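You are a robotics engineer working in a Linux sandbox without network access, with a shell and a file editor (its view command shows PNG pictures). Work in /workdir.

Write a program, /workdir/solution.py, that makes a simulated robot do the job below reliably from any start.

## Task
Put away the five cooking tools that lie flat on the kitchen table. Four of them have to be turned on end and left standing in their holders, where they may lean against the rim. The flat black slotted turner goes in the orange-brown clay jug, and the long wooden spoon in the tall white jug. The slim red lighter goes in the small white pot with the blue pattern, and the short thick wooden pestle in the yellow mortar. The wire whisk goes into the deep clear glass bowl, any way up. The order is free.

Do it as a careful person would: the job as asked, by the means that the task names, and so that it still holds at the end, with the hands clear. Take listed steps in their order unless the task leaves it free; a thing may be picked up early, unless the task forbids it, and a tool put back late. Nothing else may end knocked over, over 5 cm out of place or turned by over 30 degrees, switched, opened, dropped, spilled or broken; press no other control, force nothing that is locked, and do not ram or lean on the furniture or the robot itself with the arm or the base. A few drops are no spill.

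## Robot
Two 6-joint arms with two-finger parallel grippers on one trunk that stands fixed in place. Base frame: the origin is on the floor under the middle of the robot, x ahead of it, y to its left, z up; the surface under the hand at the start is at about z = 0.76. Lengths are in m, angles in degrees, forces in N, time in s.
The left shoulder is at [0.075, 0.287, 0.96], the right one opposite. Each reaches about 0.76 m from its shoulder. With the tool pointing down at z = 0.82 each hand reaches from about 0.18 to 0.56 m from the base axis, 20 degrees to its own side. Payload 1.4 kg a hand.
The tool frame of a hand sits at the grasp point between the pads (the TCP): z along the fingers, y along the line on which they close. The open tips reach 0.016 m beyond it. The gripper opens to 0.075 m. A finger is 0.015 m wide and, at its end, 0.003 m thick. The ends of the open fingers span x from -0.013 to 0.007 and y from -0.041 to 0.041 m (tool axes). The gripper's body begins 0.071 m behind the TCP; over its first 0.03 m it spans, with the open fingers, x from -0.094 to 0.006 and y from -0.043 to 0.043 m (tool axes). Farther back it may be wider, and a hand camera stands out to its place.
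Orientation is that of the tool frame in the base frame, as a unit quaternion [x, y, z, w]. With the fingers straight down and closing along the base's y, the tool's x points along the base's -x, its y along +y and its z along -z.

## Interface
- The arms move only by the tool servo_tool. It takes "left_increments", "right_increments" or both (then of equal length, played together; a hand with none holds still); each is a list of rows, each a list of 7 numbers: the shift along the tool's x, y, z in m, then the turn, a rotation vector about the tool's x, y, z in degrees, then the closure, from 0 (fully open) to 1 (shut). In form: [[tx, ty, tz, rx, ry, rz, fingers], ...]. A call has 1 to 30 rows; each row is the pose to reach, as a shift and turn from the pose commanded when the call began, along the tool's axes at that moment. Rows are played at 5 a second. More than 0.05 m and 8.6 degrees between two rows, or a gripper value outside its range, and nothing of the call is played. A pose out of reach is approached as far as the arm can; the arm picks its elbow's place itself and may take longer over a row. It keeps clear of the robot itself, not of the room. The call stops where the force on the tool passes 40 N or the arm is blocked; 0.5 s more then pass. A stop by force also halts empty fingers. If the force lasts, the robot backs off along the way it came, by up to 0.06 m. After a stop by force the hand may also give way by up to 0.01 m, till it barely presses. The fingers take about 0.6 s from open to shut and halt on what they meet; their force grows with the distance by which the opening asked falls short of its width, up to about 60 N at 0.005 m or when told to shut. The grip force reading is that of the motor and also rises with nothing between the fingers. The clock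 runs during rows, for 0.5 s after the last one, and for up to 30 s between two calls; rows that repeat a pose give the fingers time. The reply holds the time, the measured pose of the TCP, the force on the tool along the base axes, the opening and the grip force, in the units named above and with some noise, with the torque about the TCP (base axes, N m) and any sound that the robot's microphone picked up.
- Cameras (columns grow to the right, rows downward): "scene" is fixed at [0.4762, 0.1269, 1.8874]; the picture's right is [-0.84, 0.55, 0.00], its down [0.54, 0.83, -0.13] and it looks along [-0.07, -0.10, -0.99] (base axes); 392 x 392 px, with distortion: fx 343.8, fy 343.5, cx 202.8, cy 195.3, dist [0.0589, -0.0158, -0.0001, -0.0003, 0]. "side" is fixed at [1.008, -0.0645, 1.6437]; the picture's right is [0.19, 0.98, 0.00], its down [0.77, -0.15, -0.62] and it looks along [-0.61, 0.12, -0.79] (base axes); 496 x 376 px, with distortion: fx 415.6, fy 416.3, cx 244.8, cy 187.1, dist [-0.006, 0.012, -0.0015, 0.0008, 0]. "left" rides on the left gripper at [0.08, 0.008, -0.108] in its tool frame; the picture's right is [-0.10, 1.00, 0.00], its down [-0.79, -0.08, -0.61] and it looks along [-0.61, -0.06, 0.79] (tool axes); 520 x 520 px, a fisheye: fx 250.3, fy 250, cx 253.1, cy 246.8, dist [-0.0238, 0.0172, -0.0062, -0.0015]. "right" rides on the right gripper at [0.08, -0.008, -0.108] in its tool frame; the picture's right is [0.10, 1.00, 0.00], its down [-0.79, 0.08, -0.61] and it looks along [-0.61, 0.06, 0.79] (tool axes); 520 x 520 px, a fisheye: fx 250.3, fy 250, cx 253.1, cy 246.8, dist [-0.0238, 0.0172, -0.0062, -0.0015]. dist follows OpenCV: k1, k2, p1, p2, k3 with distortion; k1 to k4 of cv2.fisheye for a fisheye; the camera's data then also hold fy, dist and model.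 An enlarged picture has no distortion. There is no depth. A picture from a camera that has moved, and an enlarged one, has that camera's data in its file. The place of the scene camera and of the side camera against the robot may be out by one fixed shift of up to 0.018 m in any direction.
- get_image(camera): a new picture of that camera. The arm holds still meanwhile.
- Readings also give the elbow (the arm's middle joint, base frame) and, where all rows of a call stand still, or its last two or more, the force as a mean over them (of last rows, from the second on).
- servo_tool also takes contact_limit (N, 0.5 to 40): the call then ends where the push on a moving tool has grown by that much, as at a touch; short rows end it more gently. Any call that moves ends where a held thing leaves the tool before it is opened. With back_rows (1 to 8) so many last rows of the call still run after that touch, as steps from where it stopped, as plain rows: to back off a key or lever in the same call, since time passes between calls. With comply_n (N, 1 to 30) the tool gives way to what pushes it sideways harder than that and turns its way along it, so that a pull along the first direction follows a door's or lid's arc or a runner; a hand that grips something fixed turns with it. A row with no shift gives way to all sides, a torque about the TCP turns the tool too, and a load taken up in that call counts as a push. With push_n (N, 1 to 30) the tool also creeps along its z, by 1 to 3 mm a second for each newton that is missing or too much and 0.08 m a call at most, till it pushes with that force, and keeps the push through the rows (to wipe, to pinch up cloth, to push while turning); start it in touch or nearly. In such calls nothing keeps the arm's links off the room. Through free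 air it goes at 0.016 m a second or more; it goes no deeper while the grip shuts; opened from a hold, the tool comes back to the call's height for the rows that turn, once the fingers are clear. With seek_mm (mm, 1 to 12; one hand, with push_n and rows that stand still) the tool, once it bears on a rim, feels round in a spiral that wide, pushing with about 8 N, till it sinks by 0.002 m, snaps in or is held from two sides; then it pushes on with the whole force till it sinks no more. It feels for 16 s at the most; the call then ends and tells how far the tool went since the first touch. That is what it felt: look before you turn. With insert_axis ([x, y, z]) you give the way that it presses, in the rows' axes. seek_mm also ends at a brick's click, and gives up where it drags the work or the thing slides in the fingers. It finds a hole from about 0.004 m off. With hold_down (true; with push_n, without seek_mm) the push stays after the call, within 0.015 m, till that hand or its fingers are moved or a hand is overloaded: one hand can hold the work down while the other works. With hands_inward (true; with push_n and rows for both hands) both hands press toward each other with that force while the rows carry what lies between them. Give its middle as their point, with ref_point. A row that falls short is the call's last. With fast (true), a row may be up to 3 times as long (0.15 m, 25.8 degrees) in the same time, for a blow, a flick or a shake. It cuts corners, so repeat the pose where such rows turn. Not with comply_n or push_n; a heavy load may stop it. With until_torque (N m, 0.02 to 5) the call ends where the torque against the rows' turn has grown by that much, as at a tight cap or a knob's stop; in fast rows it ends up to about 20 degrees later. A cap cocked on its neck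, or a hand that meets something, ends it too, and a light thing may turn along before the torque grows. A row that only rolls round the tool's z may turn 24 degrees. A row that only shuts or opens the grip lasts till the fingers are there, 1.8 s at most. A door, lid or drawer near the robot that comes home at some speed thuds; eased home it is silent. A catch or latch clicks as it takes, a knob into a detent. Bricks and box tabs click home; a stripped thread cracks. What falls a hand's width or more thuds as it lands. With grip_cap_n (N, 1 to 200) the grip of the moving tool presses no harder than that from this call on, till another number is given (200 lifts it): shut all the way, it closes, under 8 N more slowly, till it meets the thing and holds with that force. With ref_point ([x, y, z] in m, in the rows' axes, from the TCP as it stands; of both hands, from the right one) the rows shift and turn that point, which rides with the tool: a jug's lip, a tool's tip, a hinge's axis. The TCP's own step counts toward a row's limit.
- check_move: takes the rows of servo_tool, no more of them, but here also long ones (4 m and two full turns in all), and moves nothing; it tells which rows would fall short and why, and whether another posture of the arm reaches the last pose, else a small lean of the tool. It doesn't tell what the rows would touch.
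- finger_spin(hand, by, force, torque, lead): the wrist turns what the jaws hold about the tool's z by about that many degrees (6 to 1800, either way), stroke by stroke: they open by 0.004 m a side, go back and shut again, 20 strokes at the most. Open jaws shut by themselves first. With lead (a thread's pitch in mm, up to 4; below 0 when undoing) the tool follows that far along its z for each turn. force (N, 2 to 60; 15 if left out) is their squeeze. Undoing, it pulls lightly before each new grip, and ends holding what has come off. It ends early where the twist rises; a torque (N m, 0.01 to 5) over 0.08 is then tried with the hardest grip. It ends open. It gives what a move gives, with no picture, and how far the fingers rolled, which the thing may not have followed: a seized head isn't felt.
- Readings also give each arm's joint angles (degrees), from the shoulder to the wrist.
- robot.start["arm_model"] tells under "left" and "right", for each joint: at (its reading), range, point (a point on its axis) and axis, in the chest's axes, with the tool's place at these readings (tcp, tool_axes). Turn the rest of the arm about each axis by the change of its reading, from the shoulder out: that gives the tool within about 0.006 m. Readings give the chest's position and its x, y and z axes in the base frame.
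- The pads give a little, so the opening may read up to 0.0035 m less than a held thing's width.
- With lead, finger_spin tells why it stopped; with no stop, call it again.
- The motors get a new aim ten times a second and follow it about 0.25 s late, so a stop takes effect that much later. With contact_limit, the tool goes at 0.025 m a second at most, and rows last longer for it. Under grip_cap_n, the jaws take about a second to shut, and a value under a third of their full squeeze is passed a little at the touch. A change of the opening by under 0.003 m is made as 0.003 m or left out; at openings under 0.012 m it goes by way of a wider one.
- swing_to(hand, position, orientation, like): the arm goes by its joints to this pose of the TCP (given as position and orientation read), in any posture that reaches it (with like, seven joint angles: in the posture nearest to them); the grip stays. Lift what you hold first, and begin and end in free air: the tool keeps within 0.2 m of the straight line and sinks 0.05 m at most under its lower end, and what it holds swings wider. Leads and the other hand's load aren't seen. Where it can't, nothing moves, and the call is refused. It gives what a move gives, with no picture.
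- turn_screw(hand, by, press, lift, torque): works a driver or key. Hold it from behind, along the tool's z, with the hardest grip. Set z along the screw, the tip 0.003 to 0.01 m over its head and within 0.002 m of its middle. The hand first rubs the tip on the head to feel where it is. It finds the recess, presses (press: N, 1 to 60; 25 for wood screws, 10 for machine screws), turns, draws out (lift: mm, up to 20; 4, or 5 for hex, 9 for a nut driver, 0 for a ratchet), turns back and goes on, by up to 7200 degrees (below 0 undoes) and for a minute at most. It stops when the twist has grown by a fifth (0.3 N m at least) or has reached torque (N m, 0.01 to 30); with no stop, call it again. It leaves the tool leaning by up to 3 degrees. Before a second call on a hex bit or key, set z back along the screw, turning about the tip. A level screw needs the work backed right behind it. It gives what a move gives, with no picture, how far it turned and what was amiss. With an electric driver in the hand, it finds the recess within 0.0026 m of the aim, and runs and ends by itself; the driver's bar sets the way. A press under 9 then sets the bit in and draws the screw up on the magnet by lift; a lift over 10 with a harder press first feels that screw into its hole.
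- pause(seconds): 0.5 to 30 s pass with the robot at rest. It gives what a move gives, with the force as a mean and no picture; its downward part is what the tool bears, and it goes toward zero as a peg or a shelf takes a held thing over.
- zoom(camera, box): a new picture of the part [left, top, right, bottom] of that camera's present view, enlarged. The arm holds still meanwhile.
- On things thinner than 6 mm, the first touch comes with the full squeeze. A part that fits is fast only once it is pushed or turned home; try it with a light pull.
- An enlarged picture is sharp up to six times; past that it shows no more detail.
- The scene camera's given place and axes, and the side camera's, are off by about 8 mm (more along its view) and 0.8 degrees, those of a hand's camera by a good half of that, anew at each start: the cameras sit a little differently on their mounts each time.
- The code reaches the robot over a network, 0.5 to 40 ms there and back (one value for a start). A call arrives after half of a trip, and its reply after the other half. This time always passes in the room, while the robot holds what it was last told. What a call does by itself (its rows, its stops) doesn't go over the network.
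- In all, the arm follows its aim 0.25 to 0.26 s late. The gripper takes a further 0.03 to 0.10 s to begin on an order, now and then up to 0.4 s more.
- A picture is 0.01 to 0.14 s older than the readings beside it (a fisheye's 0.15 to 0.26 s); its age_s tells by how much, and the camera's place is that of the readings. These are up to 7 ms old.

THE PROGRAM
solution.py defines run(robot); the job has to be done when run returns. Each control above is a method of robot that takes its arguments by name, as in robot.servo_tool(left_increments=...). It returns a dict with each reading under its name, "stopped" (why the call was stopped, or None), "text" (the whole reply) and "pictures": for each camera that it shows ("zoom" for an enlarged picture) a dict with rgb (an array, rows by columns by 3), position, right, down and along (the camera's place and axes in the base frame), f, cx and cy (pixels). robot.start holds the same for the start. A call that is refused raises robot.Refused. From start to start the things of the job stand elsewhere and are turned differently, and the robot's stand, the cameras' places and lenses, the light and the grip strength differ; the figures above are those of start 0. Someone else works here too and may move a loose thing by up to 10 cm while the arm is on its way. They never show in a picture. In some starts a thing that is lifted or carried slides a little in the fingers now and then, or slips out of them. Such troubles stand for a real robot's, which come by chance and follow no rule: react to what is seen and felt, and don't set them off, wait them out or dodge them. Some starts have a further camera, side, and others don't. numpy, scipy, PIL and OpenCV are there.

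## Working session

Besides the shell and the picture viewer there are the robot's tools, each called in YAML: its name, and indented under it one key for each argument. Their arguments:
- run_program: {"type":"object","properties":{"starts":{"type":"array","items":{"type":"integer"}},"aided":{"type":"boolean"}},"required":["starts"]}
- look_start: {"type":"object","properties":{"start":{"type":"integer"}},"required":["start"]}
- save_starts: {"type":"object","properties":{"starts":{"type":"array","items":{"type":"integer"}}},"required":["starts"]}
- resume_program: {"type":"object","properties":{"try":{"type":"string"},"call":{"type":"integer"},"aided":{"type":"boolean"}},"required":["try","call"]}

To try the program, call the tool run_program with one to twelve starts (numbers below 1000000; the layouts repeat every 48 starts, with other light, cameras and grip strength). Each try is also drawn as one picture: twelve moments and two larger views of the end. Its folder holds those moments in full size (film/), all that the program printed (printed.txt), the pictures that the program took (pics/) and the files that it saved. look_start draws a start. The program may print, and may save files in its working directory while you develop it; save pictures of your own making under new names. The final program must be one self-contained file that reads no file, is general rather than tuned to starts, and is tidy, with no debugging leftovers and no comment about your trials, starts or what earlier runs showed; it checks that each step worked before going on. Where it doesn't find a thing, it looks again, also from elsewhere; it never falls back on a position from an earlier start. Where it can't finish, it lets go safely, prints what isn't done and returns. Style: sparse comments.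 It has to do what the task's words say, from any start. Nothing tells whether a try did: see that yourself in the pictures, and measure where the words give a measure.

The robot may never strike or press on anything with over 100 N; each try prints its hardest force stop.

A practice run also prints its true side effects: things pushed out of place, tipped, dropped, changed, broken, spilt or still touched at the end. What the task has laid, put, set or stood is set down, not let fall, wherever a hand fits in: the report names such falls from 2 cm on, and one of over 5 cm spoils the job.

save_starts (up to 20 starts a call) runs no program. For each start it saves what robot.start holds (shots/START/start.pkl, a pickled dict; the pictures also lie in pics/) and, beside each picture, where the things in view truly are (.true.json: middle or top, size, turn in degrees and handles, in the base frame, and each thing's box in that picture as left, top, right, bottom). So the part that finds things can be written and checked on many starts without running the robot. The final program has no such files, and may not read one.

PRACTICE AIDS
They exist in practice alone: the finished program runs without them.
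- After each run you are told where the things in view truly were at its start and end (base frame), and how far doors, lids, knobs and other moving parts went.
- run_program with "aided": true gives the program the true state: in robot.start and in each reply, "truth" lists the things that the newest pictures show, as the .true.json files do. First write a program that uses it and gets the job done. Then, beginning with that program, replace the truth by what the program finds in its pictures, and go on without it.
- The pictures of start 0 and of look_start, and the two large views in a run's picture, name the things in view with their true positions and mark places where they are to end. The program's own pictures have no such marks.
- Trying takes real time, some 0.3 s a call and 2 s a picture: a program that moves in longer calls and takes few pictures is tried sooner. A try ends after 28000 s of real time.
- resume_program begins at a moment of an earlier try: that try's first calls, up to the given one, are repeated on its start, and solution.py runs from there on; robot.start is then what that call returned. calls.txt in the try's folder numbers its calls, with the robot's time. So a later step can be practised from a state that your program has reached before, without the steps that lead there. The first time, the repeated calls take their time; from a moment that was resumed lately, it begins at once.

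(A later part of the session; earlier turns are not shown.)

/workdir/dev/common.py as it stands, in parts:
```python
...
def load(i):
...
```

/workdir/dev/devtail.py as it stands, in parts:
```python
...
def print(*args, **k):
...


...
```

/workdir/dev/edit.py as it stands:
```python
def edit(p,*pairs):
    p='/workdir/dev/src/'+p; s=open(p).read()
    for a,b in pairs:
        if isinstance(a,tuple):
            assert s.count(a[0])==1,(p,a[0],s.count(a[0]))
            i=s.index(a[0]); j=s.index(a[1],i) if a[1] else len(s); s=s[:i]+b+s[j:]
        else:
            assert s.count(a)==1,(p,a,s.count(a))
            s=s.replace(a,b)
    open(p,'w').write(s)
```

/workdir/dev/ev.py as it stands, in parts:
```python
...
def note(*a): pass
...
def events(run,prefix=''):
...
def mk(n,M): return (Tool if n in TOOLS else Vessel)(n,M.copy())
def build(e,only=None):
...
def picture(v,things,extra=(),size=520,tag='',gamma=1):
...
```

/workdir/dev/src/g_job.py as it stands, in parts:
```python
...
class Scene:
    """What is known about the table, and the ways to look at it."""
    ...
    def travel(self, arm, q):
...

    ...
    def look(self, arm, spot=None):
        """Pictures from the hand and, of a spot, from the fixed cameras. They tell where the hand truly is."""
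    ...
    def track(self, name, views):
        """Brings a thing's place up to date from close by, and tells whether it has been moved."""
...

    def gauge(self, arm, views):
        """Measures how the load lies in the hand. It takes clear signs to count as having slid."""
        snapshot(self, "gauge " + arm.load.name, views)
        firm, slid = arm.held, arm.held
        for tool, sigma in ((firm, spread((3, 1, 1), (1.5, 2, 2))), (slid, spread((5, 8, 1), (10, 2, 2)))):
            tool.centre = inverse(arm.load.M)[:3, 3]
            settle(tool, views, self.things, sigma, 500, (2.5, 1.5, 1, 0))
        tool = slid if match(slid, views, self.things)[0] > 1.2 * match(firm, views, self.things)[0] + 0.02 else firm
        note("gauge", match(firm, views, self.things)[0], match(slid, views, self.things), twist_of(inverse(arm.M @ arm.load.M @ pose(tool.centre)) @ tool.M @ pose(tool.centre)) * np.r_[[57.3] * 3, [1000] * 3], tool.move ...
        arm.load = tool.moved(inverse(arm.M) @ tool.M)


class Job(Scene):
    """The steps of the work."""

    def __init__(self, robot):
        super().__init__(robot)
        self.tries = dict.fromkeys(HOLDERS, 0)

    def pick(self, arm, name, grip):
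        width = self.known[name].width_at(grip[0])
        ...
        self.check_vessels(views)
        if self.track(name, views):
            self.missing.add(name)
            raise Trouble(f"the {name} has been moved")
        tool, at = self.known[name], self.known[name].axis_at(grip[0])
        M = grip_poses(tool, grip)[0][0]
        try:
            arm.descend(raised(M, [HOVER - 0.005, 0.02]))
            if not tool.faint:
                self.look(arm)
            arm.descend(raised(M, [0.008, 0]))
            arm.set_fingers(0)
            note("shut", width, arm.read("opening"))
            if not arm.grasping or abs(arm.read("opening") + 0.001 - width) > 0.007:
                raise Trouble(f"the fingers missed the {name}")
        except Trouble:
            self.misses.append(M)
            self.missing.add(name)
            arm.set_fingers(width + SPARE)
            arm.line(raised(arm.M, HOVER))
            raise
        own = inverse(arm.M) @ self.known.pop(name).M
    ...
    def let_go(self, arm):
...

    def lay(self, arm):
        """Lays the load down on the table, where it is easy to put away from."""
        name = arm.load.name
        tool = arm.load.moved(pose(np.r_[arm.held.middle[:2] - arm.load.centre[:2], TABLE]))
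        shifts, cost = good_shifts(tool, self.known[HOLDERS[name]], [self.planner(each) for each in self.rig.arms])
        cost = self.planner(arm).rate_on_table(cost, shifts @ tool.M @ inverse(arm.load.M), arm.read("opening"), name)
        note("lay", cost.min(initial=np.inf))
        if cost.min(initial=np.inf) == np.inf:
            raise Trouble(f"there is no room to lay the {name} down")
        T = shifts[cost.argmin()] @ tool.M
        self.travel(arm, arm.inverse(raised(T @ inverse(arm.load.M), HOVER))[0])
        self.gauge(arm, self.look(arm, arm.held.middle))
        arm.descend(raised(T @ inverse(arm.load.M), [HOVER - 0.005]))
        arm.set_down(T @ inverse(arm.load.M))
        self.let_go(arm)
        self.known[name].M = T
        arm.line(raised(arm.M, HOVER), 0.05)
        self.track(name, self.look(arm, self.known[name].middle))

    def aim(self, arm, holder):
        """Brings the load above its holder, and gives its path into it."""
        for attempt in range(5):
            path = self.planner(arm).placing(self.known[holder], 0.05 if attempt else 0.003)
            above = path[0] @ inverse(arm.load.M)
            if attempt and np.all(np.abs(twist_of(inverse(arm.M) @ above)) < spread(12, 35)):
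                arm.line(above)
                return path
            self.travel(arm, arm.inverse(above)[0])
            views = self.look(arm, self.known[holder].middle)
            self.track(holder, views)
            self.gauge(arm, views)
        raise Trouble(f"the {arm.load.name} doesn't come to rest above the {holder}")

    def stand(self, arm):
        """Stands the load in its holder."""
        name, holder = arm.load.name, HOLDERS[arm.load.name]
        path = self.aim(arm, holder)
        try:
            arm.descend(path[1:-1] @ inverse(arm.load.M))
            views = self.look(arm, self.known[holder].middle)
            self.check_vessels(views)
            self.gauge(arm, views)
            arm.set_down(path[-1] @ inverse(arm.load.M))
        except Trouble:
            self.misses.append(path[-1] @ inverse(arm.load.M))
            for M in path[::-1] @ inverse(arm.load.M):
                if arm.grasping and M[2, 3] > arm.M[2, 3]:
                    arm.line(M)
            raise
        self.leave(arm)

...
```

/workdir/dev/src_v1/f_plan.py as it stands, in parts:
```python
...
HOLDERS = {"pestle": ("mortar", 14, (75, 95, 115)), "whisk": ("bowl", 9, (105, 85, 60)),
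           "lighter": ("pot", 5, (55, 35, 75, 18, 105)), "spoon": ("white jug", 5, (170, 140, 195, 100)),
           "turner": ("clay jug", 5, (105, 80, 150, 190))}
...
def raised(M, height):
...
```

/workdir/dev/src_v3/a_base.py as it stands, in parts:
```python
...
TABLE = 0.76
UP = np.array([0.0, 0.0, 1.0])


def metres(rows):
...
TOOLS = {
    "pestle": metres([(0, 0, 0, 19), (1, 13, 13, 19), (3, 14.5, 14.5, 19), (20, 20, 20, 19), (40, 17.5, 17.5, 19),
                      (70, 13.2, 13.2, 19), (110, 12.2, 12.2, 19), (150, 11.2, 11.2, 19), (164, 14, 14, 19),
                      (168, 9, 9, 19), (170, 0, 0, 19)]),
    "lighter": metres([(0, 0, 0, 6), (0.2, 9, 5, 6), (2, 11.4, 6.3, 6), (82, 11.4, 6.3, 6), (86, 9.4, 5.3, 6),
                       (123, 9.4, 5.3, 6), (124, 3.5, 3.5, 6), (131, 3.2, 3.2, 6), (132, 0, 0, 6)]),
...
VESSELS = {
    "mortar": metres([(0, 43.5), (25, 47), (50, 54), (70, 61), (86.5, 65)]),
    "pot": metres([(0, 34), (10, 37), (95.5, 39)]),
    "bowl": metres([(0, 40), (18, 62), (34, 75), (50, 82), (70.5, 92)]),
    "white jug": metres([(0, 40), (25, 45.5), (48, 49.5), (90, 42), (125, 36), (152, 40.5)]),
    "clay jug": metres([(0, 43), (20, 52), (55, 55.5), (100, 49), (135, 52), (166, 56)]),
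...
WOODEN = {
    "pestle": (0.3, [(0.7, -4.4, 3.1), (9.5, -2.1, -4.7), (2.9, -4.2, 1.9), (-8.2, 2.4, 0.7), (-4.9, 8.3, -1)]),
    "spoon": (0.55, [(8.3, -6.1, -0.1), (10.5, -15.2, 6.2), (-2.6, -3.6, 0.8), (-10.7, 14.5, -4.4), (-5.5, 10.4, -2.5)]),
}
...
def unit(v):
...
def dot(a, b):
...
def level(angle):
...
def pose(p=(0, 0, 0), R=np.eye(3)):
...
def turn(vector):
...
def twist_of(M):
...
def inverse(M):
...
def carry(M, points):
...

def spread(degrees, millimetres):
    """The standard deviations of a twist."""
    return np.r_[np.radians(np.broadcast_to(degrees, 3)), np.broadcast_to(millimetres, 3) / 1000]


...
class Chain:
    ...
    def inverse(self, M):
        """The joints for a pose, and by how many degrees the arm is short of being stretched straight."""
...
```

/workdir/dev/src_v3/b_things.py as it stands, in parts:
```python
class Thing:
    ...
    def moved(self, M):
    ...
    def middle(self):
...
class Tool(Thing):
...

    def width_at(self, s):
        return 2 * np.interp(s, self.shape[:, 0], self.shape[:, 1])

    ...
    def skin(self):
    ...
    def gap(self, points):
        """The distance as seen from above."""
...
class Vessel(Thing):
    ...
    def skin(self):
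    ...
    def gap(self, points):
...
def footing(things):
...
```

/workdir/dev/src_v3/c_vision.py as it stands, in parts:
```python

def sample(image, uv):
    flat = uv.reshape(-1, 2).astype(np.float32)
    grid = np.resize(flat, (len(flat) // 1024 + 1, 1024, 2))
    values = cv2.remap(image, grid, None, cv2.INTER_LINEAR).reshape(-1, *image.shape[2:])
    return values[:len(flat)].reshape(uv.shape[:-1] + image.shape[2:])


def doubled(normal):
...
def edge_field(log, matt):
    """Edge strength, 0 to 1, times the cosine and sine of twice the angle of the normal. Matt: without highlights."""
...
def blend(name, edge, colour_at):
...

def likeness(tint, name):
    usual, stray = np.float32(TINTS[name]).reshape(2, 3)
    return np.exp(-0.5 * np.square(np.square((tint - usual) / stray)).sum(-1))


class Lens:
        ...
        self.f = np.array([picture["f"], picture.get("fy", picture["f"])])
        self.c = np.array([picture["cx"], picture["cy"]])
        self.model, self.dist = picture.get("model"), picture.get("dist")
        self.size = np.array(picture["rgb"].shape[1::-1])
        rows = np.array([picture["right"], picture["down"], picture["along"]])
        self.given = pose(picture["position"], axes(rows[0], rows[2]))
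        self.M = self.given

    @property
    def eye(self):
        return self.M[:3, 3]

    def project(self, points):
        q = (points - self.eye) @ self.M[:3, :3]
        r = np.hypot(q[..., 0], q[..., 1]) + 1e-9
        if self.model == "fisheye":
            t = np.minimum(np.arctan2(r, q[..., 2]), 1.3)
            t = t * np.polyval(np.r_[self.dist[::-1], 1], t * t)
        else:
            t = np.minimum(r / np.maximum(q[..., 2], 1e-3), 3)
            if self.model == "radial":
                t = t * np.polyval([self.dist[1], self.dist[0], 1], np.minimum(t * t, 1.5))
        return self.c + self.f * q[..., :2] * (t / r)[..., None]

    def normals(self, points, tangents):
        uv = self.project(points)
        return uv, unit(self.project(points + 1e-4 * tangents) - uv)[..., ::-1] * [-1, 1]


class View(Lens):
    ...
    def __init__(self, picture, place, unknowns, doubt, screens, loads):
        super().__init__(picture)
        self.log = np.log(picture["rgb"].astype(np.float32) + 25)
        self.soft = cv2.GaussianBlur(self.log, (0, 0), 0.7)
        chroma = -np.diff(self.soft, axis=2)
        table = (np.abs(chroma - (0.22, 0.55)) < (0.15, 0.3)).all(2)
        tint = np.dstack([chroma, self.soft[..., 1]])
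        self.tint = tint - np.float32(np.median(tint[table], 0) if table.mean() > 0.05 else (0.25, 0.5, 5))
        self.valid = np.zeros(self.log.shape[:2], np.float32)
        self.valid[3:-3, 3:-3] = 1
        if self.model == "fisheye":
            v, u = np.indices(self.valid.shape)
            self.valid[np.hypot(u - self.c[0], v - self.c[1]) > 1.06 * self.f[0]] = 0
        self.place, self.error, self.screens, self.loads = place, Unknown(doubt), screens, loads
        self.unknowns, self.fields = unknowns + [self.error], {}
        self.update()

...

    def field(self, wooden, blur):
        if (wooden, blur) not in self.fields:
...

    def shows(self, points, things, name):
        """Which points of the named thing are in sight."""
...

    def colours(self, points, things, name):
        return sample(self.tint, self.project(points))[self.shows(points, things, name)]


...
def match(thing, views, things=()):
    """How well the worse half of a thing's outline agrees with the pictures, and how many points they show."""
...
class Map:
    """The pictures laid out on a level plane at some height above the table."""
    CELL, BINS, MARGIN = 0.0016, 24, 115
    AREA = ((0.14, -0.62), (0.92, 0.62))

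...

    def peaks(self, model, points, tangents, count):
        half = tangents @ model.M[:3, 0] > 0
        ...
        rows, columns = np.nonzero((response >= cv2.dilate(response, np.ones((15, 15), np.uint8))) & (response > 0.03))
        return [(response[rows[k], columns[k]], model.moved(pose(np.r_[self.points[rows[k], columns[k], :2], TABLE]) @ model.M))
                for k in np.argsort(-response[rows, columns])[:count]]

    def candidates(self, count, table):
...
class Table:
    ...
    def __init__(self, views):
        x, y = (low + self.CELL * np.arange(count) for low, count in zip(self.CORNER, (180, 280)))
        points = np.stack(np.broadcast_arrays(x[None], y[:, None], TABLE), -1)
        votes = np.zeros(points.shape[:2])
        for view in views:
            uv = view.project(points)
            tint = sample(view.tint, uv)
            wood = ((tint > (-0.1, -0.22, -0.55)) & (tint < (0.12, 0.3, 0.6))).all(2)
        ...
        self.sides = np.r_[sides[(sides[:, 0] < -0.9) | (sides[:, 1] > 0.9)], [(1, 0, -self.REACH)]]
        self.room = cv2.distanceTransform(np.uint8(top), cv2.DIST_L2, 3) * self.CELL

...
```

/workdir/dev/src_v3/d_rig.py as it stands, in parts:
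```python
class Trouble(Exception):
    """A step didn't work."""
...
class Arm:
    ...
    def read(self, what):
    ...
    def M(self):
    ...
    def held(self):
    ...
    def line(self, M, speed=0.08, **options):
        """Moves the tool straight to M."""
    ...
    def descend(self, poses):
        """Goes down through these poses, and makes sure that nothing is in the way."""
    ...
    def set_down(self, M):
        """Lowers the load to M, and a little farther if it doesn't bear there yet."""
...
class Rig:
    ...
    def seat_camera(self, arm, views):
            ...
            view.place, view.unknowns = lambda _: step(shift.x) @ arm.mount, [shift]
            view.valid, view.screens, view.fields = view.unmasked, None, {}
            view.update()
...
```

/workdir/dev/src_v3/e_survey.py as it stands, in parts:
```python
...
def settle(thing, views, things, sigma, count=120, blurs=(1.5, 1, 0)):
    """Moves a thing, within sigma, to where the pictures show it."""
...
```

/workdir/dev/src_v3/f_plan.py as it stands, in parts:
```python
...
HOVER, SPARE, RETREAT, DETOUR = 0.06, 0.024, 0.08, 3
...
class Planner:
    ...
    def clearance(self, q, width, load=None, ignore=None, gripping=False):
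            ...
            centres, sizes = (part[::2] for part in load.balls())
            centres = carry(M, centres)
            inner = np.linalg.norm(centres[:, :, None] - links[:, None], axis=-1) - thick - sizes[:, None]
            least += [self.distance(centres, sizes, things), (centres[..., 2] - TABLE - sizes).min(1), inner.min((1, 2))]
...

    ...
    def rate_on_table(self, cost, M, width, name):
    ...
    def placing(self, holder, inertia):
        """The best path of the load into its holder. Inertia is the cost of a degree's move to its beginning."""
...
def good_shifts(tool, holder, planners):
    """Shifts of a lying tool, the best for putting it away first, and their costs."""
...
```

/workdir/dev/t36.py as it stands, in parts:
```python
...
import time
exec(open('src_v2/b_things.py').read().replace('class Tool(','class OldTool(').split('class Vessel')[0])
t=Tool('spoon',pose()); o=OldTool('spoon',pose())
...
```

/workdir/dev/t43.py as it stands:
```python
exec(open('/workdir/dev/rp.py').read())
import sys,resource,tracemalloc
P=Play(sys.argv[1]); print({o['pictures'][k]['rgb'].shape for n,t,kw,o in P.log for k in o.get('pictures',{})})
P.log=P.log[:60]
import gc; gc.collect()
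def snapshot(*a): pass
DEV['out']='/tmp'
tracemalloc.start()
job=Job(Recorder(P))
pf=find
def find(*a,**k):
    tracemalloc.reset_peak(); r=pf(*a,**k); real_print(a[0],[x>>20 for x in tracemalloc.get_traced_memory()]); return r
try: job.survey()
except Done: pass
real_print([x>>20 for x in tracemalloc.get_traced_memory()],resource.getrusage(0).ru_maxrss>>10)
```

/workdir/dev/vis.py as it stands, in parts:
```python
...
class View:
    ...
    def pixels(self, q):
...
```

```bash
cd /workdir/dev; cat > /tmp/e.py <<'EOF'
import sys; sys.path.insert(0,'/workdir/dev')
from edit import edit
edit('c_vision.py',('''def sample(image, uv):
''','''def packed(image, one=ONE):
    """A picture of short integers, which spares memory."""
    return np.int16(np.rint(image * one))


def sample(image, uv):
    """The values of a packed picture at these pixels."""
'''),
('''    return values[:len(flat)].reshape(uv.shape[:-1] + image.shape[2:])
''','''    return values[:len(flat)].reshape(uv.shape[:-1] + image.shape[2:]) / ONE
'''),
('''def likeness(tint, name):''','''def tint_of(log):
    return np.concatenate([-np.diff(log, axis=-1), log[..., 1:2]], -1)


def likeness(tint, name):'''),
(('        self.log = np.log(picture','        self.place, self.error'),'''        self.rgb, self.valid = picture["rgb"], np.zeros(self.size[::-1], np.int16)
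        self.soft = packed(cv2.GaussianBlur(self.log, (0, 0), 0.7))
        tint = tint_of(self.soft / ONE)
        table = (np.abs(tint[..., :2] - (0.22, 0.55)) < (0.15, 0.3)).all(2)
        self.wood = np.float32(np.median(tint[table], 0) if table.mean() > 0.05 else (0.25, 0.5, 5))
        self.valid[3:-3, 3:-3] = ONE
        if self.model == "fisheye":
            v, u = np.indices(self.valid.shape)
            self.valid[np.hypot(u - self.c[0], v - self.c[1]) > 1.06 * self.f[0]] = 0
'''),
(('    def field(self, wooden, blur):','    def shows('),'''    @property
    def log(self):
        return np.log(np.float32(self.rgb) + 25)

    def tint(self, uv):
        return tint_of(sample(self.soft, uv)) - self.wood

    def field(self, wooden, blur):
        """The edge field. Only the sharp one and the two latest blurred ones are kept."""
        if wooden != self.wooden:
            self.wooden, self.fields = wooden, {0: packed(edge_field(self.log, wooden) * (self.valid > 0)[..., None])}
        if blur not in self.fields:
            soft = cv2.GaussianBlur(self.fields[0] / ONE, (0, 0), blur) * np.sqrt(1 + blur * blur / 3)
            self.fields = {key: self.fields[key] for key in (0, list(self.fields)[-1])} | {blur: packed(soft)}
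        return self.fields[blur]

'''),
('self.unknowns, self.fields = unknowns + [self.error], {}','self.unknowns, self.wooden, self.fields = unknowns + [self.error], None, {}'),
('return sample(self.tint, self.project(points))[','return self.tint(self.project(points))['),
(('    CELL, BINS, MARGIN =','    def peaks('),'''    CELL, BINS, MARGIN, FULL = 0.0016, 24, 115, 256
    CORNER, SIZE = np.array([0.14, -0.62]), (480, 775)

    def __init__(self, views, name, things=()):
        self.name, self.things = name, things
        height = VESSELS[name][-1, 0] if name in VESSELS else TOOLS[name][:, 3].mean()
        grid = lattice(self.CORNER + 2 * self.CELL, 5 * self.CELL, np.array(self.SIZE) // 5, TABLE + height)
        coarse = grid.reshape(-1, 3)
        free = np.all([thing.gap(coarse) > 0.006 for thing in footing(things) if not thing.faint], 0)
        field, log, total = (np.zeros(self.SIZE[::-1] + (depth,), np.float32) for depth in (2, 3, 1))
        for view in views:
            way = view.eye - coarse
            detail = np.clip(view.f[0] * self.CELL * way[:, 2] / dot(way, way), 0, 0.7) ** 2
            weight = free * detail * np.clip(4 * unit(way)[:, 2] - 2.4, 0, 1) * view.shows(coarse, things, name)
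            uv, weight = (cv2.resize(np.float32(image), self.SIZE) for image in (view.project(grid), weight.reshape(len(grid), -1)))
            weight *= cv2.erode(sample(view.valid, uv), np.ones((9, 9)))
            gate = weight * (0.2 + 0.8 * cv2.dilate(likeness(view.tint(uv), name), np.ones((5, 5))))
            warped = sample(packed(view.log), uv)
            field += gate[..., None] * edge_field(warped, name in WOODEN)
            log += weight[..., None] * warped
            total += weight[..., None]
        field, log = (cv2.GaussianBlur(image / (total + 1e-3), (0, 0), 1.1) for image in (field, log))
        known = cv2.erode(np.float32(total[..., 0] > 0.02), np.ones((9, 9)))
        self.layers = []
        for way in np.float32(level(np.arange(self.BINS) * 2 * np.pi / self.BINS)[:, :2]):
            layer = field @ doubled(way)
            if name in WOODEN:
                layer = known * blend(name, layer, lambda tap: cv2.warpAffine(log, np.c_[np.eye(2), -way * tap / self.CELL], self.SIZE))
            self.layers.append(np.pad(packed(layer, self.FULL), self.MARGIN))

    def response(self, points, tangents):
        cells = np.round(points[:, :2] / self.CELL).astype(int) + self.MARGIN
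        bins = np.round(np.arctan2(-tangents[:, 0], tangents[:, 1]) * self.BINS / (2 * np.pi)).astype(int) % self.BINS
        columns, rows = self.SIZE
        total = np.zeros((rows, columns), np.int16)
        for (j, i), k in zip(cells, bins):
            total += self.layers[k][i:i + rows, j:j + columns]
        return total / np.float32(self.FULL * len(cells))

'''),
('''        return [(response[rows[k], columns[k]], model.moved(pose(np.r_[self.points[rows[k], columns[k], :2], TABLE]) @ model.M))
                for k in np.argsort(-response[rows, columns])[:count]]
''','''        scores, places = response[rows, columns], self.CORNER + self.CELL * np.c_[columns, rows]
        return [(scores[k], model.moved(pose(np.r_[places[k], TABLE]) @ model.M)) for k in np.argsort(-scores)[:count]]
'''),
('''        x, y = (low + self.CELL * np.arange(count) for low, count in zip(self.CORNER, (180, 280)))
        points = np.stack(np.broadcast_arrays(x[None], y[:, None], TABLE), -1)
''','''        points = lattice(self.CORNER, self.CELL, (180, 280), TABLE)
'''),
('tint = sample(view.tint, uv)','tint = view.tint(uv)'),
('self.room = cv2.distanceTransform(np.uint8(top), cv2.DIST_L2, 3) * self.CELL','self.room = packed(cv2.distanceTransform(np.uint8(top), cv2.DIST_L2, 3) * self.CELL)'))
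edit('a_base.py',('''def spread(degrees''','''def lattice(corner, cell, size, z):
    x, y = (low + cell * np.arange(count) for low, count in zip(corner, size))
    return np.stack(np.broadcast_arrays(x[None], y[:, None], z), -1)


def spread(degrees'''),('''UP = np.array([0.0, 0.0, 1.0])
''','''UP = np.array([0.0, 0.0, 1.0])
ONE = np.float32(4096)
'''))
edit('d_rig.py',('view.valid, view.screens, view.fields = view.unmasked, None, {}','view.valid, view.screens, view.wooden = view.unmasked, None, None'))
EOF
python3 /tmp/e.py; sed -i 's/v.valid=np.float32(np.unpackbits(d\[.valid.\])\[:v.valid.size\].reshape(v.valid.shape))/v.valid=packed(np.unpackbits(d["valid"])[:v.valid.size].reshape(v.valid.shape))/; s/^    tb=Table.__new__(Table); tb.__dict__.update(e\[.table.\])/&\n    if tb.room.dtype!=np.int16: tb.room=packed(tb.room)/' ev.py; export OMP_NUM_THREADS=1; time python3 t43.py 011_start335 2>&1 | cut -c1-170; grep -e search -e survey ../runs/011_start335/notes.txt | head -16 | cut -c1-170; python3 --version
```

```text
#0 {(392, 392, 3), (375, 496, 3), (520, 520, 3)}
mortar [19, 75]
#10 c1 search mortar (0.490 0.215) ([mortar mid [ 0.701 -0.261  0.847] x [ 0.999 -0.041 -0.   ]])
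clay jug [20, 84]
#10 c3 search clay jug (0.253) ([clay jug mid [0.677 0.119 0.926] x [ 0.997  0.08  -0.   ]])
turner [20, 85]
#10 c5 search turner (0.505) ([turner mid [0.422 0.183 0.775] x [0.026 1.    0.004] err [9 7 5] true yaw 89.0 tilt 0])
lighter [20, 86]
#10 c7 search lighter (0.601 0.542 0.386 0.362) ([lighter mid [0.552 0.024 0.766] x [-0.014 -1.    -0.004] err [7 7 0] true yaw 0.0 tilt 90])
whisk [20, 86]
#10 c10 search whisk (0.405 0.403 0.266 0.257 0.235) ([whisk mid [0.529 0.36  0.781] x [-0.141  0.99  -0.003] err [12  5 -6] true yaw 98.0 tilt 0])
mortar [93, 158]
#50 c44 search mortar (0.424) ([mortar mid [ 0.704 -0.266  0.847] x [ 0.999 -0.033 -0.   ]])
clay jug [93, 158]
#50 c48 search clay jug (0.484) ([clay jug mid [0.674 0.115 0.926] x [ 0.995  0.103 -0.   ]])
white jug [93, 158]
#50 c54 search white jug (0.408) ([white jug mid [ 0.668 -0.085  0.912] x [ 1.   -0.02 -0.  ]])
pot [93, 158]
#50 c61 search pot (0.449) ([pot mid [ 0.537 -0.142  0.855] x [ 0.996 -0.088 -0.   ]])
bowl [93, 158]
#50 c66 search bowl (0.394) ([bowl mid [0.752 0.376 0.831] x [ 1. -0.  0.]])
turner [93, 158]
#50 c73 search turner (0.661) ([turner mid [0.416 0.177 0.776] x [0.01  1.    0.004] err [3 1 6] true yaw 89.0 tilt 0])
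lighter [93, 158]
#50 c80 search lighter (0.669 0.562 0.450 0.438 0.422) ([lighter mid [0.549 0.019 0.765] x [-0.002 -1.    -0.002] err [ 4  2 -1] true yaw 0.0 tilt 90])
whisk [93, 158]
#50 c87 search whisk (0.376 0.322 0.263 0.233) ([whisk mid [0.522 0.356 0.781] x [-0.155  0.988  0.001] err [ 5  1 -6] true yaw 98.0 tilt 0])
spoon [85, 158]
#50 c93 search spoon (0.494 0.394 0.364 0.358 0.336 0.292) ([spoon mid [ 0.406 -0.179  0.769] x [-0.025 -1.    -0.008] err [ 3  1 -1] true yaw -91.0 tilt 10])
pestle [88, 150]
#50 c99 search pestle (0.305 0.261 0.248 0.240) ([pestle mid [ 0.419 -0.303  0.779] x [-0.995 -0.096  0.024] err [ 3 -1 -4] true yaw -84.0 tilt 87])
cup [89, 144]
#50 c123 survey morta=0.503 clay =0.452 white=0.437 pot=0.468 bowl=0.333 turne=0.582 light=0.623 whisk=0.370 spoon=0.477 pestl=0.299 ([-0.107  0.207  0.109 -0.328  0.239 
[0, 144] 315
#10 c1 search mortar (0.495 0.215) ([mortar mid [ 0.701 -0.261  0.847] x [ 0.999 -0.041 -0.   ]])
#10 c1 search clay jug (0.253) ([clay jug mid [0.677 0.119 0.926] x [ 0.997  0.079 -0.   ]])
#10 c3 search turner (0.478) ([turner mid [0.422 0.182 0.776] x [0.024 1.    0.006] err [9 6 6] true yaw 89.0 tilt 0])
#10 c4 search lighter (0.601 0.542 0.386 0.361) ([lighter mid [0.552 0.024 0.766] x [-0.014 -1.    -0.004] err [7 7 0] true yaw 0.0 tilt 90])
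#10 c6 search whisk (0.403 0.265 0.257 0.235) ([whisk mid [0.529 0.363 0.781] x [-0.139  0.99   0.002] err [12  8 -6] true yaw 98.0 tilt 0])
#50 c55 search mortar (0.420) ([mortar mid [ 0.704 -0.266  0.847] x [ 0.999 -0.042 -0.   ]])
#50 c58 search clay jug (0.487) ([clay jug mid [0.674 0.115 0.926] x [ 0.998  0.069 -0.   ]])
#50 c61 search white jug (0.402) ([white jug mid [ 0.668 -0.085  0.912] x [ 0.997  0.077 -0.   ]])
#50 c64 search pot (0.451) ([pot mid [ 0.537 -0.142  0.855] x [ 0.996 -0.092 -0.   ]])
#50 c67 search bowl (0.402) ([bowl mid [0.751 0.376 0.831] x [ 0.996 -0.09   0.   ]])
#50 c72 search turner (0.660) ([turner mid [0.415 0.178 0.776] x [0.01  1.    0.004] err [2 2 6] true yaw 89.0 tilt 0])
#50 c76 search lighter (0.670 0.550 0.459 0.444 0.385) ([lighter mid [0.548 0.019 0.765] x [-0.002 -1.     0.001] err [ 3  2 -1] true yaw 0.0 tilt 90])
#50 c80 search whisk (0.378 0.297 0.258 0.202) ([whisk mid [0.521 0.356 0.781] x [-0.157  0.988  0.001] err [ 4  1 -6] true yaw 98.0 tilt 0])
#50 c85 search spoon (0.488 0.355 0.353 0.338 0.327 0.291) ([spoon mid [ 0.406 -0.18   0.769] x [-0.028 -1.    -0.004] err [ 3  0 -1] true yaw -91.0 tilt 10])
#50 c88 search pestle (0.312 0.261 0.247 0.220) ([pestle mid [ 0.419 -0.304  0.78 ] x [-0.995 -0.097  0.008] err [ 3 -2 -3] true yaw -84.0 tilt 87])
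#50 c101 survey morta=0.488 clay =0.448 white=0.421 pot=0.480 bowl=0.280 turne=0.585 light=0.618 whisk=0.366 spoon=0.468 pestl=0.256 ([-0.151  0.244  0.011 -0.219  0.222 
Python 3.13.15
real	2m8.011s
user	2m0.789s
sys	0m2.467s
```

```bash
cd /workdir/dev; cat > /tmp/e.py <<'EOF'
import sys; sys.path.insert(0,'/workdir/dev')
from edit import edit
edit('b_things.py',('''    def width_at(self, s):''','''    def pivoted(self, angle):
        """A load, turned between the fingers."""
        return self.moved(pose(R=turn([0, angle, 0])) @ self.M)

    def crosswise(self, limit):
        """A load, turned between the fingers till it is within so many degrees of square to them."""
        tilt, limit = np.arctan(self.M[2, 0] / self.M[0, 0]), np.radians(limit)
        return self.pivoted(tilt - np.clip(tilt, -limit, limit))

    def width_at(self, s):'''))
edit('g_job.py',(('    def gauge(self, arm, views):','class Job('),'''    def gauge(self, arm, views):
        """Measures how the load lies in the hand. It takes clear signs to count as having slid or swung."""
        snapshot(self, "gauge " + arm.load.name, views)
        firm, loose = spread((3, 1, 1), (1.5, 2, 2)), spread((5, 8, 1.5), (10, 3, 3))
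        best, scores = None, []
        for swing in (0, 0, 15, -15, 30, -30, 45, -45, 60, -60, 75, -75, 90, -90):
            tool = arm.load.moved(arm.M @ arm.load.pivoted(np.radians(swing)).M)
            tool.centre = inverse(arm.load.M)[:3, 3]
            settle(tool, views, self.things, loose if scores else firm, 500, (2.5, 1.5, 1, 0))
            score = match(tool, views, self.things)[0]
            scores.append(score / 1.4 - 0.12 if swing else score / 1.2 - 0.02 if scores else score)
            best = tool if scores[-1] == max(scores) else best
            if len(scores) > 1 and max(scores) > 0.2:
                break
        note("gauge", scores, twist_of(inverse(arm.M @ arm.load.M @ pose(best.centre)) @ best.M @ pose(best.centre)) * np.r_[[57.3] * 3, [1000] * 3], best.moved(best.M))
        arm.load = best.moved(inverse(arm.M) @ best.M)


'''))
EOF
python3 /tmp/e.py; cat t37.py | head -30; cat > t45.py <<'EOF'
# wide gauge on logged events
from ev import *
import sys,glob,types
dv.snapshot=lambda *a:0
def nt(tag,sc,tw,t): print('   ',np.array(sc),tw.round(),'err',((t.middle-E['truth'][t.name]['centre'])*1000).round(),'tilt',round(np.degrees(np.arccos(abs(t.M[2,0])))),E['truth'][t.name]['tilt'],flush=True)
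dv.note=nt
for a in sys.argv[1:]:
    r,k=a.split(':'); r=glob.glob(f'/workdir/runs/*_start{r}')[-1].split('/')[-1]
    E=[e for e in events(r,'gauge') if e['k']==int(k)][0]; V,T,tb=build(E); A=[x for x in E['arms'] if x['load']][0]
    print(a,A['load'][0])
    for W in (V,V[:2]):
        Scene.gauge(types.SimpleNamespace(things=T),types.SimpleNamespace(M=A['M'],load=mk(*A['load'])),W)
EOF
OMP_NUM_THREADS=1 python3 t45.py 295:79 295:85 257:79 257:87 253:80 335:79 331:79 282:580
```

```text
from t34 import *
import sys
rng=np.random.default_rng(1)
def run(mode,slip):
    last=None; out={}
    for r,e in cache():
        n=e['tag'].split(' ',1)[1]
        if not e['tag'].startswith('gauge') or (r=='009_start201' and n in('whisk','turner')): continue
        a,t=held(e)
        if last is None or last[0]!=(r,n) or e['k']-last[1]>25: L=a['load'][1]
        last=((r,n),e['k'])
        V,T,tb=build(e,int(sys.argv[1])); c=np.array(e['truth'][n]['centre']); ref=Tool(n,a['M']@L)
        L1=step(np.r_[0,np.radians(slip[0])*rng.choice([-1,1]),0,slip[1]/1000*rng.choice([-1,1]),0,0])@L
        res=[]
        for sig in mode:
            t=Tool(n,a['M']@L1); m=t.centre; t.centre=inverse(L1)[:3,3]; settle(t,V,T,sig,500,(2.5,1.5,1,0)); t.centre=m
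            ax=ref.M[:3,0]; d=t.middle-c
            res.append([match(t,V,T)[0],1000*dot(d,ax),1000*np.linalg.norm(np.cross(d,ax)),np.degrees(np.arccos(min(1,dot(ax,t.M[:3,0]))))])
        out.setdefault(n,[]).append(res)
    for n,v in out.items():
        v=np.array(v); ratio=(v[:,1,0]-0.02)/np.maximum(v[:,0,0],0.01); pick=v[np.arange(len(v)),(ratio>1.25).astype(int)]
        f=lambda w:f'sc {w[:,0].mean():.2f} along {w[:,1].mean():.1f}±{w[:,1].std():.1f} acr {w[:,2].mean():.1f} turn {np.sqrt((w[:,3]**2).mean()):.1f}'
        print(f' {n:8s} H0 {f(v[:,0])} | H1 {f(v[:,1])} | pick {f(pick)} {np.percentile(ratio,(10,50,90))}',flush=True)
for slip in ((0,0),(12,0),(0,12)):
    print(slip); run((spread((3,1,1),(1.5,2,2)),spread((5,7,1),(9,2,2))),slip)
295:79 pestle
    [-0.07  0.01 -0.09 -0.01 -0.03 -0.1   0.11 -0.14  0.12 -0.02  0.11 -0.08  0.03 -0.06] [ -1. -62.   1.  -9.  -0.  -1.] err [-10.  -4.  -5.] tilt 62 64
    [-0.05 -0.05 -0.04  0.02 -0.12 -0.    0.13 -0.02  0.12 -0.06  0.12 -0.12  0.02 -0.1 ] [ -4. -61.   1. -10.  -0.  -6.] err [-7. -7. -8.] tilt 61 64
295:85 pestle
    [ 0.11  0.04  0.15  0.07  0.19  0.04  0.2   0.02  0.19  0.01 -0.05 -0.08 -0.03 -0.02] [  4. -37.   1.   3.  -1.   9.] err [-12.  -1.  -6.] tilt 58 57
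    [ 0.13  0.09  0.    0.11  0.08  0.07  0.14  0.07  0.01  0.02 -0.04  0.02 -0.06 -0.04] [ -5. -36.  -5.   3.  -2.   7.] err [-13.  -2.  -8.] tilt 58 57
257:79 pestle
    [-0.04  0.05 -0.08 -0.06 -0.05 -0.07 -0.09 -0.1  -0.05 -0.06 -0.05 -0.05 -0.05 -0.14] [-9.  8. -1.  1.  1. -4.] err [ 6. 21. -2.] tilt 27 23
    [-0.   -0.01 -0.05  0.01 -0.06 -0.04 -0.03 -0.04 -0.03 -0.06 -0.04 -0.09 -0.06 -0.08] [ 5.  9. -3.  9. -4. -6.] err [ 7. 24.  6.] tilt 27 23
257:87 pestle
    [ 0.09 -0.03 -0.01 -0.05 -0.04 -0.07 -0.08 -0.   -0.07 -0.01 -0.08 -0.02 -0.1  -0.03] [-4.  0.  1. -1.  3. -2.] err [ 3. 23. -3.] tilt 23 21
    [ 0.16 -0.11  0.02 -0.06  0.01 -0.2  -0.03 -0.05 -0.04 -0.07 -0.13 -0.04 -0.12 -0.01] [-2. -0.  1.  1.  3. -2.] err [ 3. 23. -2.] tilt 23 21
253:80 pestle
    [0.   0.24] [ 7.  6.  0. -6.  7.  8.] err [-5. 11. -5.] tilt 27 26
    [0.07 0.29] [ 6.  5.  1. -0.  3.  8.] err [-3. 12.  2.] tilt 26 26
335:79 pestle
    [0.09 0.31] [-4. -9.  0. -1. -1.  6.] err [ 6.  1. -2.] tilt 22 22
    [0.07 0.23] [  6.  -8.   0. -10.  -5.   3.] err [  7.   1. -12.] tilt 23 22
331:79 pestle
    [0.18 0.25] [ 4. -8.  0. -2.  1.  4.] err [-5.  2. -4.] tilt 28 28
    [0.17 0.21] [ 8. -7.  0. -3. -1.  1.] err [-5.  1. -6.] tilt 29 28
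282:580 turner
    [0.22 0.23] [ 2. -0.  1. 10. -1.  3.] err [ 1. -3. -4.] tilt 12 78
    [0.22 0.1 ] [ 1. -0.  0.  1. -0.  1.] err [  2.  -2. -13.] tilt 12 78
```

```bash
cd /workdir/dev; python3 ev.py 010_start257 79 87; awk '{n=substr($1,2)+0} n>=58 && n<=100' ../runs/010_start257/notes.txt | grep -v -e route -e vessel | cut -c1-200
```

```text
#58 c60 review morta=0.491 clay =0.520 white=0.473 pot=0.539 bowl=0.364 turne=0.553 light=0.591 whisk=0.422 spoon=0.403 pestl=0.209
#58 c60 plan pestle 2.328 right [ 0.145 -0.349  0.     1.     2.   ] 0
#62 c61 bias right [ 0.  -0.5  0.1  5.2 -3.4 -5.4]
#64 c62 track pestle 0.265 (0.262 0.167 0.155) [pestle mid [ 0.374 -0.295  0.78 ] x [-0.997 -0.078  0.018] err [ 8  7 -3] true yaw -84.0 tilt 87]
#65 c62 descend 0.836 [-2.962 -0.677 -1.882]
#66 c62 descend 0.801 [ 3.6 -0.3  1.1]
#67 c62 descend 0.789 [-0.345 -0.21  -0.855]
#68 c62 descend 0.781 [ 1.467 -0.273  0.4  ]
#69 c62 shut 0.023 0.023
#72 c63 bias right [ 0.3 -0.6  0.3  7.7 -1.6 -5.4]
#74 c63 gauge 0.268 (0.328 217) [ 2.  -1.2  1.   2.4  0.3 -4.7] [pestle mid [ 0.361 -0.293  0.825] x [-0.994 -0.084  0.069] err [ 2  8 -8] true yaw -85.0 tilt 85]
#74 c63 placing 0.337 [-0.265  0.265  0.927] [-0.265  0.265  0.927]
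#77 c64 bias right [-0.3 -0.6  0.1  2.5 -6.   1.8]
#79 c64 track mortar 0.362 (0.363) [mortar mid [ 0.597 -0.237  0.846] x [ 0.99  -0.139  0.   ]]
#79 c65 gauge -0.042 (0.058 287) [-6.2  7.2 -2.   0.3  0.4 -2.8] [pestle mid [ 0.563 -0.21   0.957] x [-0.197  0.394  0.898] err [ 6 20 -3] true yaw -175.0 tilt 23]
#79 c65 placing 1.809 [-0.265  0.265  0.927] [-0.265  0.265  0.927]
#81 c65 descend 0.994 [ 0.674 -0.158  1.472]
#82 c65 descend 0.964 [2.2 0.1 4.5]
#83 c65 descend 0.935 [ 0.304 -0.113  0.745]
#85 c65 bias right [-0.2 -0.8 -0.3  4.2 -7.4  1.9]
#87 c65 gauge 0.089 (-0.003 231) [-3.6  0.1  0.6 -0.8  2.7 -2.3] [pestle mid [ 0.57  -0.208  0.881] x [-0.279  0.27   0.921] err [ 3 23 -3] true yaw -168.0 tilt 21]
#88 c65 descend 0.924 [-1.909  1.574 -1.254]
#89 c65 descend 0.912 [1.923 0.186 1.971]
#90 c65 descend 0.906 [ 1.3 -0.2  6.2]
#96 c66 bias right [-0.3 -0.8 -0.6  3.4 -7.   3.7]
#98 c68 left 0.356 [pestle mid [ 0.56  -0.265  0.849] x [-0.343 -0.362  0.867] err [ 1 13 -5] true yaw -163.0 tilt 34]
```

View /workdir/view/c.png

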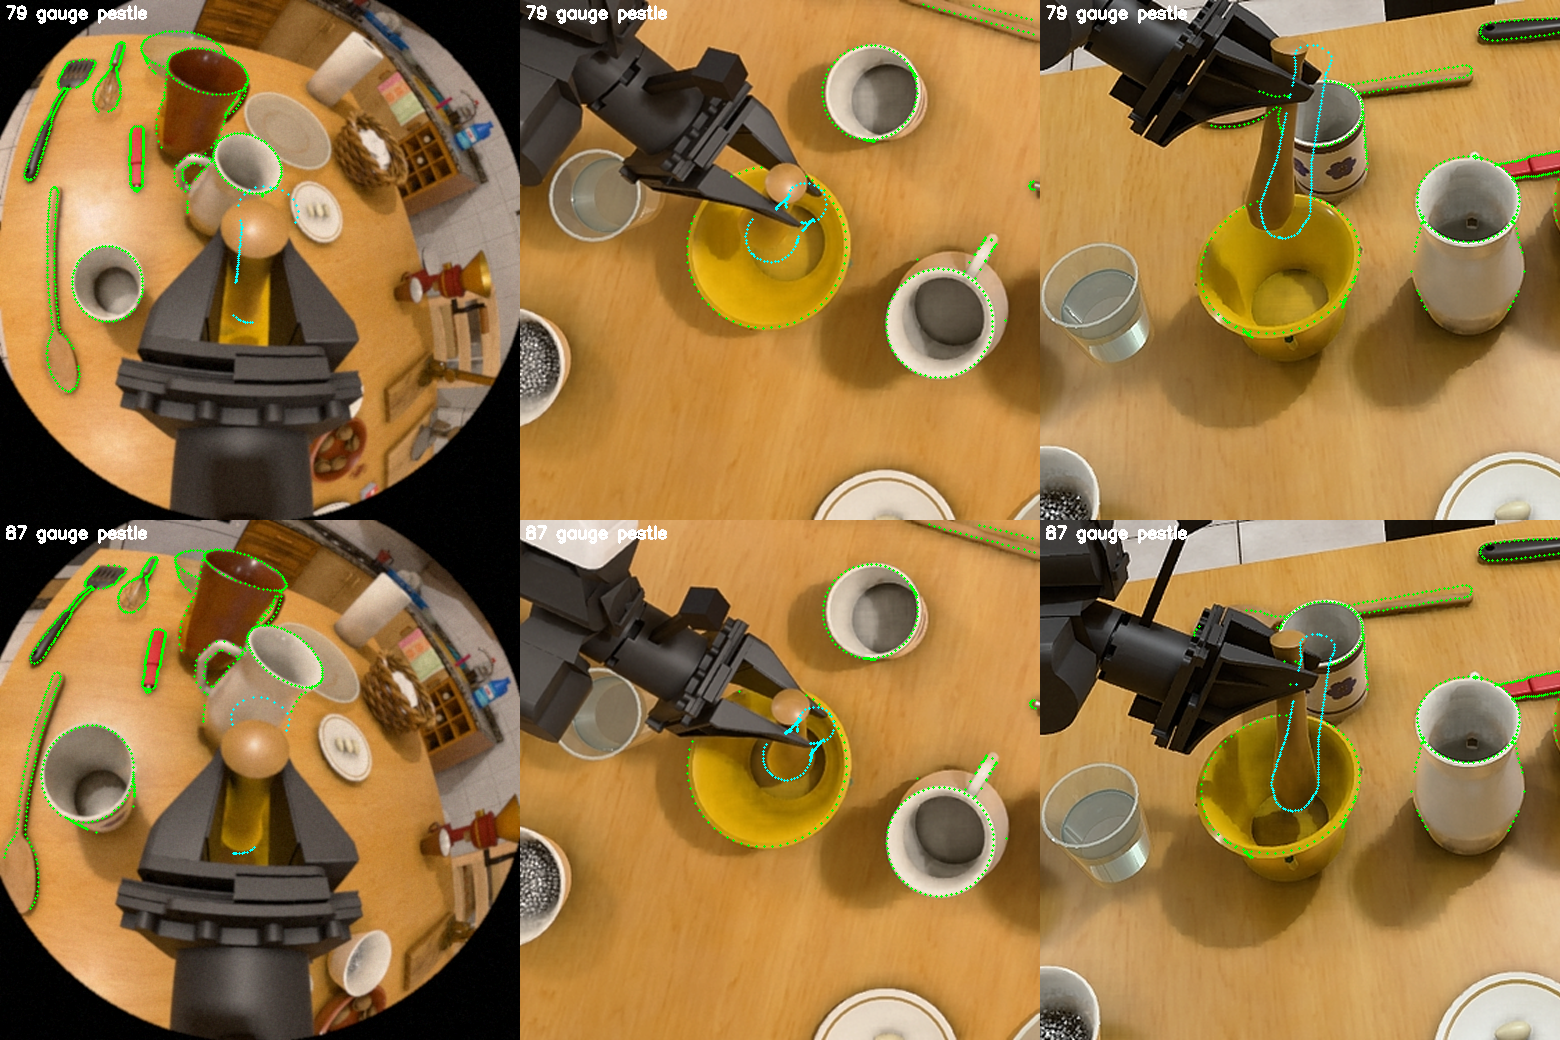

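```bash
cd /workdir/dev; cat > /tmp/e.py <<'EOF'
import sys; sys.path.insert(0,'/workdir/dev')
from edit import edit
edit('g_job.py',('spread((5, 8, 1.5), (10, 3, 3))','spread((4, 8, 1), (9, 2, 8))'),('loose if scores else firm, 500,','loose if scores else firm, 700,'),
(('    def lay(self, arm):','    def stand('),'''    def lay(self, arm):
        """Lays the load down where it is easy to put away from. If it hangs, the table turns it level."""
        name, planner = arm.load.name, self.planner(arm)
        tool = arm.load.moved(pose(np.r_[arm.held.middle[:2] - arm.load.centre[:2], TABLE]))
        shifts, onward = good_shifts(tool, self.known[HOLDERS[name]], [self.planner(each) for each in self.rig.arms])
        for limit in (90, 40, 20):
            M = shifts @ tool.M @ inverse(arm.load.crosswise(limit).M)
            cost = planner.rate_on_table(onward, M, arm.read("opening"), name)
            note("lay", limit, cost.min(initial=np.inf))
            if cost.min(initial=np.inf) < np.inf:
                break
        else:
            raise Trouble(f"there is no room to lay the {name} down")
        M, T = M[cost.argmin()], shifts[cost.argmin()] @ tool.M
        hang = max(TABLE - carry(M, arm.load.skin())[:, 2].min(), 0)
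        self.travel(arm, arm.inverse(raised(M, HOVER + hang))[0])
        self.gauge(arm, self.look(arm, arm.held.middle))
        M = T @ inverse(arm.load.crosswise(limit).M)
        arm.descend(raised(M, np.arange(HOVER + hang - 0.005, 0.03, -0.03)))
        arm.set_down(M)
        self.let_go(arm)
        self.known[name].M = T
        arm.line(raised(arm.M, HOVER), 0.05)
        self.track(name, self.look(arm, self.known[name].middle))

    def aim(self, arm, holder):
        """Brings the load above its holder, higher where the arm's reach allows, and gives its path into it."""
        for attempt in range(5):
            path = self.planner(arm).placing(self.known[holder], 0.05 if attempt else 0.003)
            poses = raised(path[0] @ inverse(arm.load.M), [0.03, 0.02, 0.01, 0])
            above = poses[np.r_[arm.inverse(poses[:-1])[1] > 3, True].argmax()]
            if attempt and np.all(np.abs(twist_of(inverse(arm.M) @ above)) < spread(12, 35)):
                arm.line(above)
                return path
            self.travel(arm, arm.inverse(above)[0])
            views = self.look(arm, self.known[holder].middle)
            self.track(holder, views)
            self.gauge(arm, views)
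        raise Trouble(f"the {arm.load.name} doesn't come to rest above the {holder}")

'''),
('''            if not tool.faint:
                self.look(arm)
''','''            if not tool.faint:
                score = match(tool, self.look(arm), self.things)[0]
                note("near", name, score)
                if score < 0.05:
                    raise Trouble(f"the {name} isn't under the fingers")
'''))
edit('f_plan.py',('''            centres = carry(M, centres)
''','''            centres, sizes = carry(M, centres), sizes + 0.08 * np.linalg.norm(centres, axis=1)
'''))
EOF
python3 /tmp/e.py; OMP_NUM_THREADS=1 python3 t45.py 295:79 295:85 257:79 257:87 253:80 335:79 331:79 282:580 257:74 253:74
```

```text
295:79 pestle
    [-0.08  0.07 -0.04 -0.01 -0.03 -0.02  0.15 -0.12  0.16 -0.07  0.17 -0.04  0.15 -0.08] [ -5. -64.  -1. -13.  -1.   3.] err [-11.  -2.  -7.] tilt 64 64
    [-0.04  0.1  -0.07  0.05 -0.1   0.03  0.23] [ -2. -65.   1. -18.  -2.  -1.] err [ -8.  -4. -11.] tilt 65 64
295:85 pestle
    [0.05 0.04 0.2  0.1  0.2 ] [ -6. -37.  -2.   4.  -1.  11.] err [-11.  -1.  -5.] tilt 58 57
    [ 0.11  0.11  0.05  0.13  0.14  0.08  0.14  0.04  0.01  0.08 -0.18 -0.03 -0.23 -0.07] [ -5. -37.  -4.   4.  -2.   9.] err [-12.  -0.  -7.] tilt 58 57
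257:79 pestle
    [-0.04  0.18 -0.03 -0.06 -0.02 -0.07 -0.03 -0.09 -0.04 -0.05 -0.05 -0.05 -0.05 -0.16] [-1. -3.  1.  2.  3. 18.] err [ 2. 11.  1.] tilt 23 23
    [-0.    0.18  0.05  0.01  0.05  0.    0.05 -0.02 -0.06 -0.04 -0.04 -0.08 -0.04 -0.07] [ -0. -17.   1.  11.   1.  13.] err [ 5. 31.  9.] tilt 21 23
257:87 pestle
    [ 0.09  0.11  0.11 -0.05 -0.   -0.06 -0.02 -0.02 -0.06 -0.   -0.09 -0.02 -0.08 -0.11] [  5. -10.   1.  -7.   3.  19.] err [-1. 11. -5.] tilt 20 21
    [ 0.15 -0.12  0.06 -0.02 -0.05 -0.09 -0.04 -0.03 -0.02  0.05 -0.03 -0.05 -0.07  0.02] [-1. -0.  1.  0.  3. -3.] err [ 3. 24. -2.] tilt 23 21
253:80 pestle
    [ 0.03  0.2   0.11  0.09 -0.05 -0.1  -0.02 -0.1  -0.07 -0.07 -0.11  0.02 -0.09 -0.  ] [ 0.  4. -1. -2.  3. 11.] err [-5.  9.  1.] tilt 25 26
    [0.12 0.28] [2. 5. 1. 3. 2. 8.] err [-2. 12.  5.] tilt 26 26
335:79 pestle
    [0.09 0.33] [-8. -9.  0. -2.  1.  6.] err [ 7.  1. -2.] tilt 22 22
    [0.05 0.22] [ 2. -9.  1.  4.  3.  7.] err [7. 3. 4.] tilt 22 22
331:79 pestle
    [0.2  0.26] [ 1. -8.  0. -1.  1.  4.] err [-5.  2. -3.] tilt 28 28
    [0.21 0.22] [10. -7. -0. -4. -2.  1.] err [-6.  1. -7.] tilt 30 28
282:580 turner
    [0.24 0.2 ] [ 1. -0.  1.  1. -1.  1.] err [  1.  -2. -12.] tilt 12 78
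    [0.22 0.14] [ 1.  0.  0. -1. -0.  1.] err [  1.  -2. -14.] tilt 12 78
257:74 pestle
    [0.28 0.25] [ 1. -2.  1.  2.  0. -5.] err [ 2.  8. -9.] tilt 85 85
    [0.26 0.21] [-1.  2.  1.  2. -2. -1.] err [ 2. 10. -1.] tilt 89 85
253:74 pestle
    [0.31 0.34] [-6. -8.  1.  6. -4. -4.] err [-7.  9. -9.] tilt 79 84
    [0.21 0.16] [ 1.  0. -0.  1. -6. -4.] err [-1. 11. -1.] tilt 87 84
```

```bash
cd /workdir/dev; cat > /tmp/e.py <<'EOF'
import sys; sys.path.insert(0,'/workdir/dev')
from edit import edit
edit('b_things.py',('''        tilt, limit = np.arctan(self.M[2, 0] / self.M[0, 0]), np.radians(limit)
        return self.pivoted(tilt - np.clip(tilt, -limit, limit))
''','''        swing, limit = np.arctan2(-self.M[0, 2], -self.M[2, 2]), np.radians(limit)
        return self.pivoted(np.clip(swing, -limit, limit) - swing)
'''))
edit('g_job.py',('for limit in (90, 40, 20):','for limit in (180, 40, 20):'))
EOF
python3 /tmp/e.py; python3 build.py; python3 -m pyflakes ../solution.py 2>&1 | head
```

```text
1735 lines
python3.13: No module named pyflakes
```

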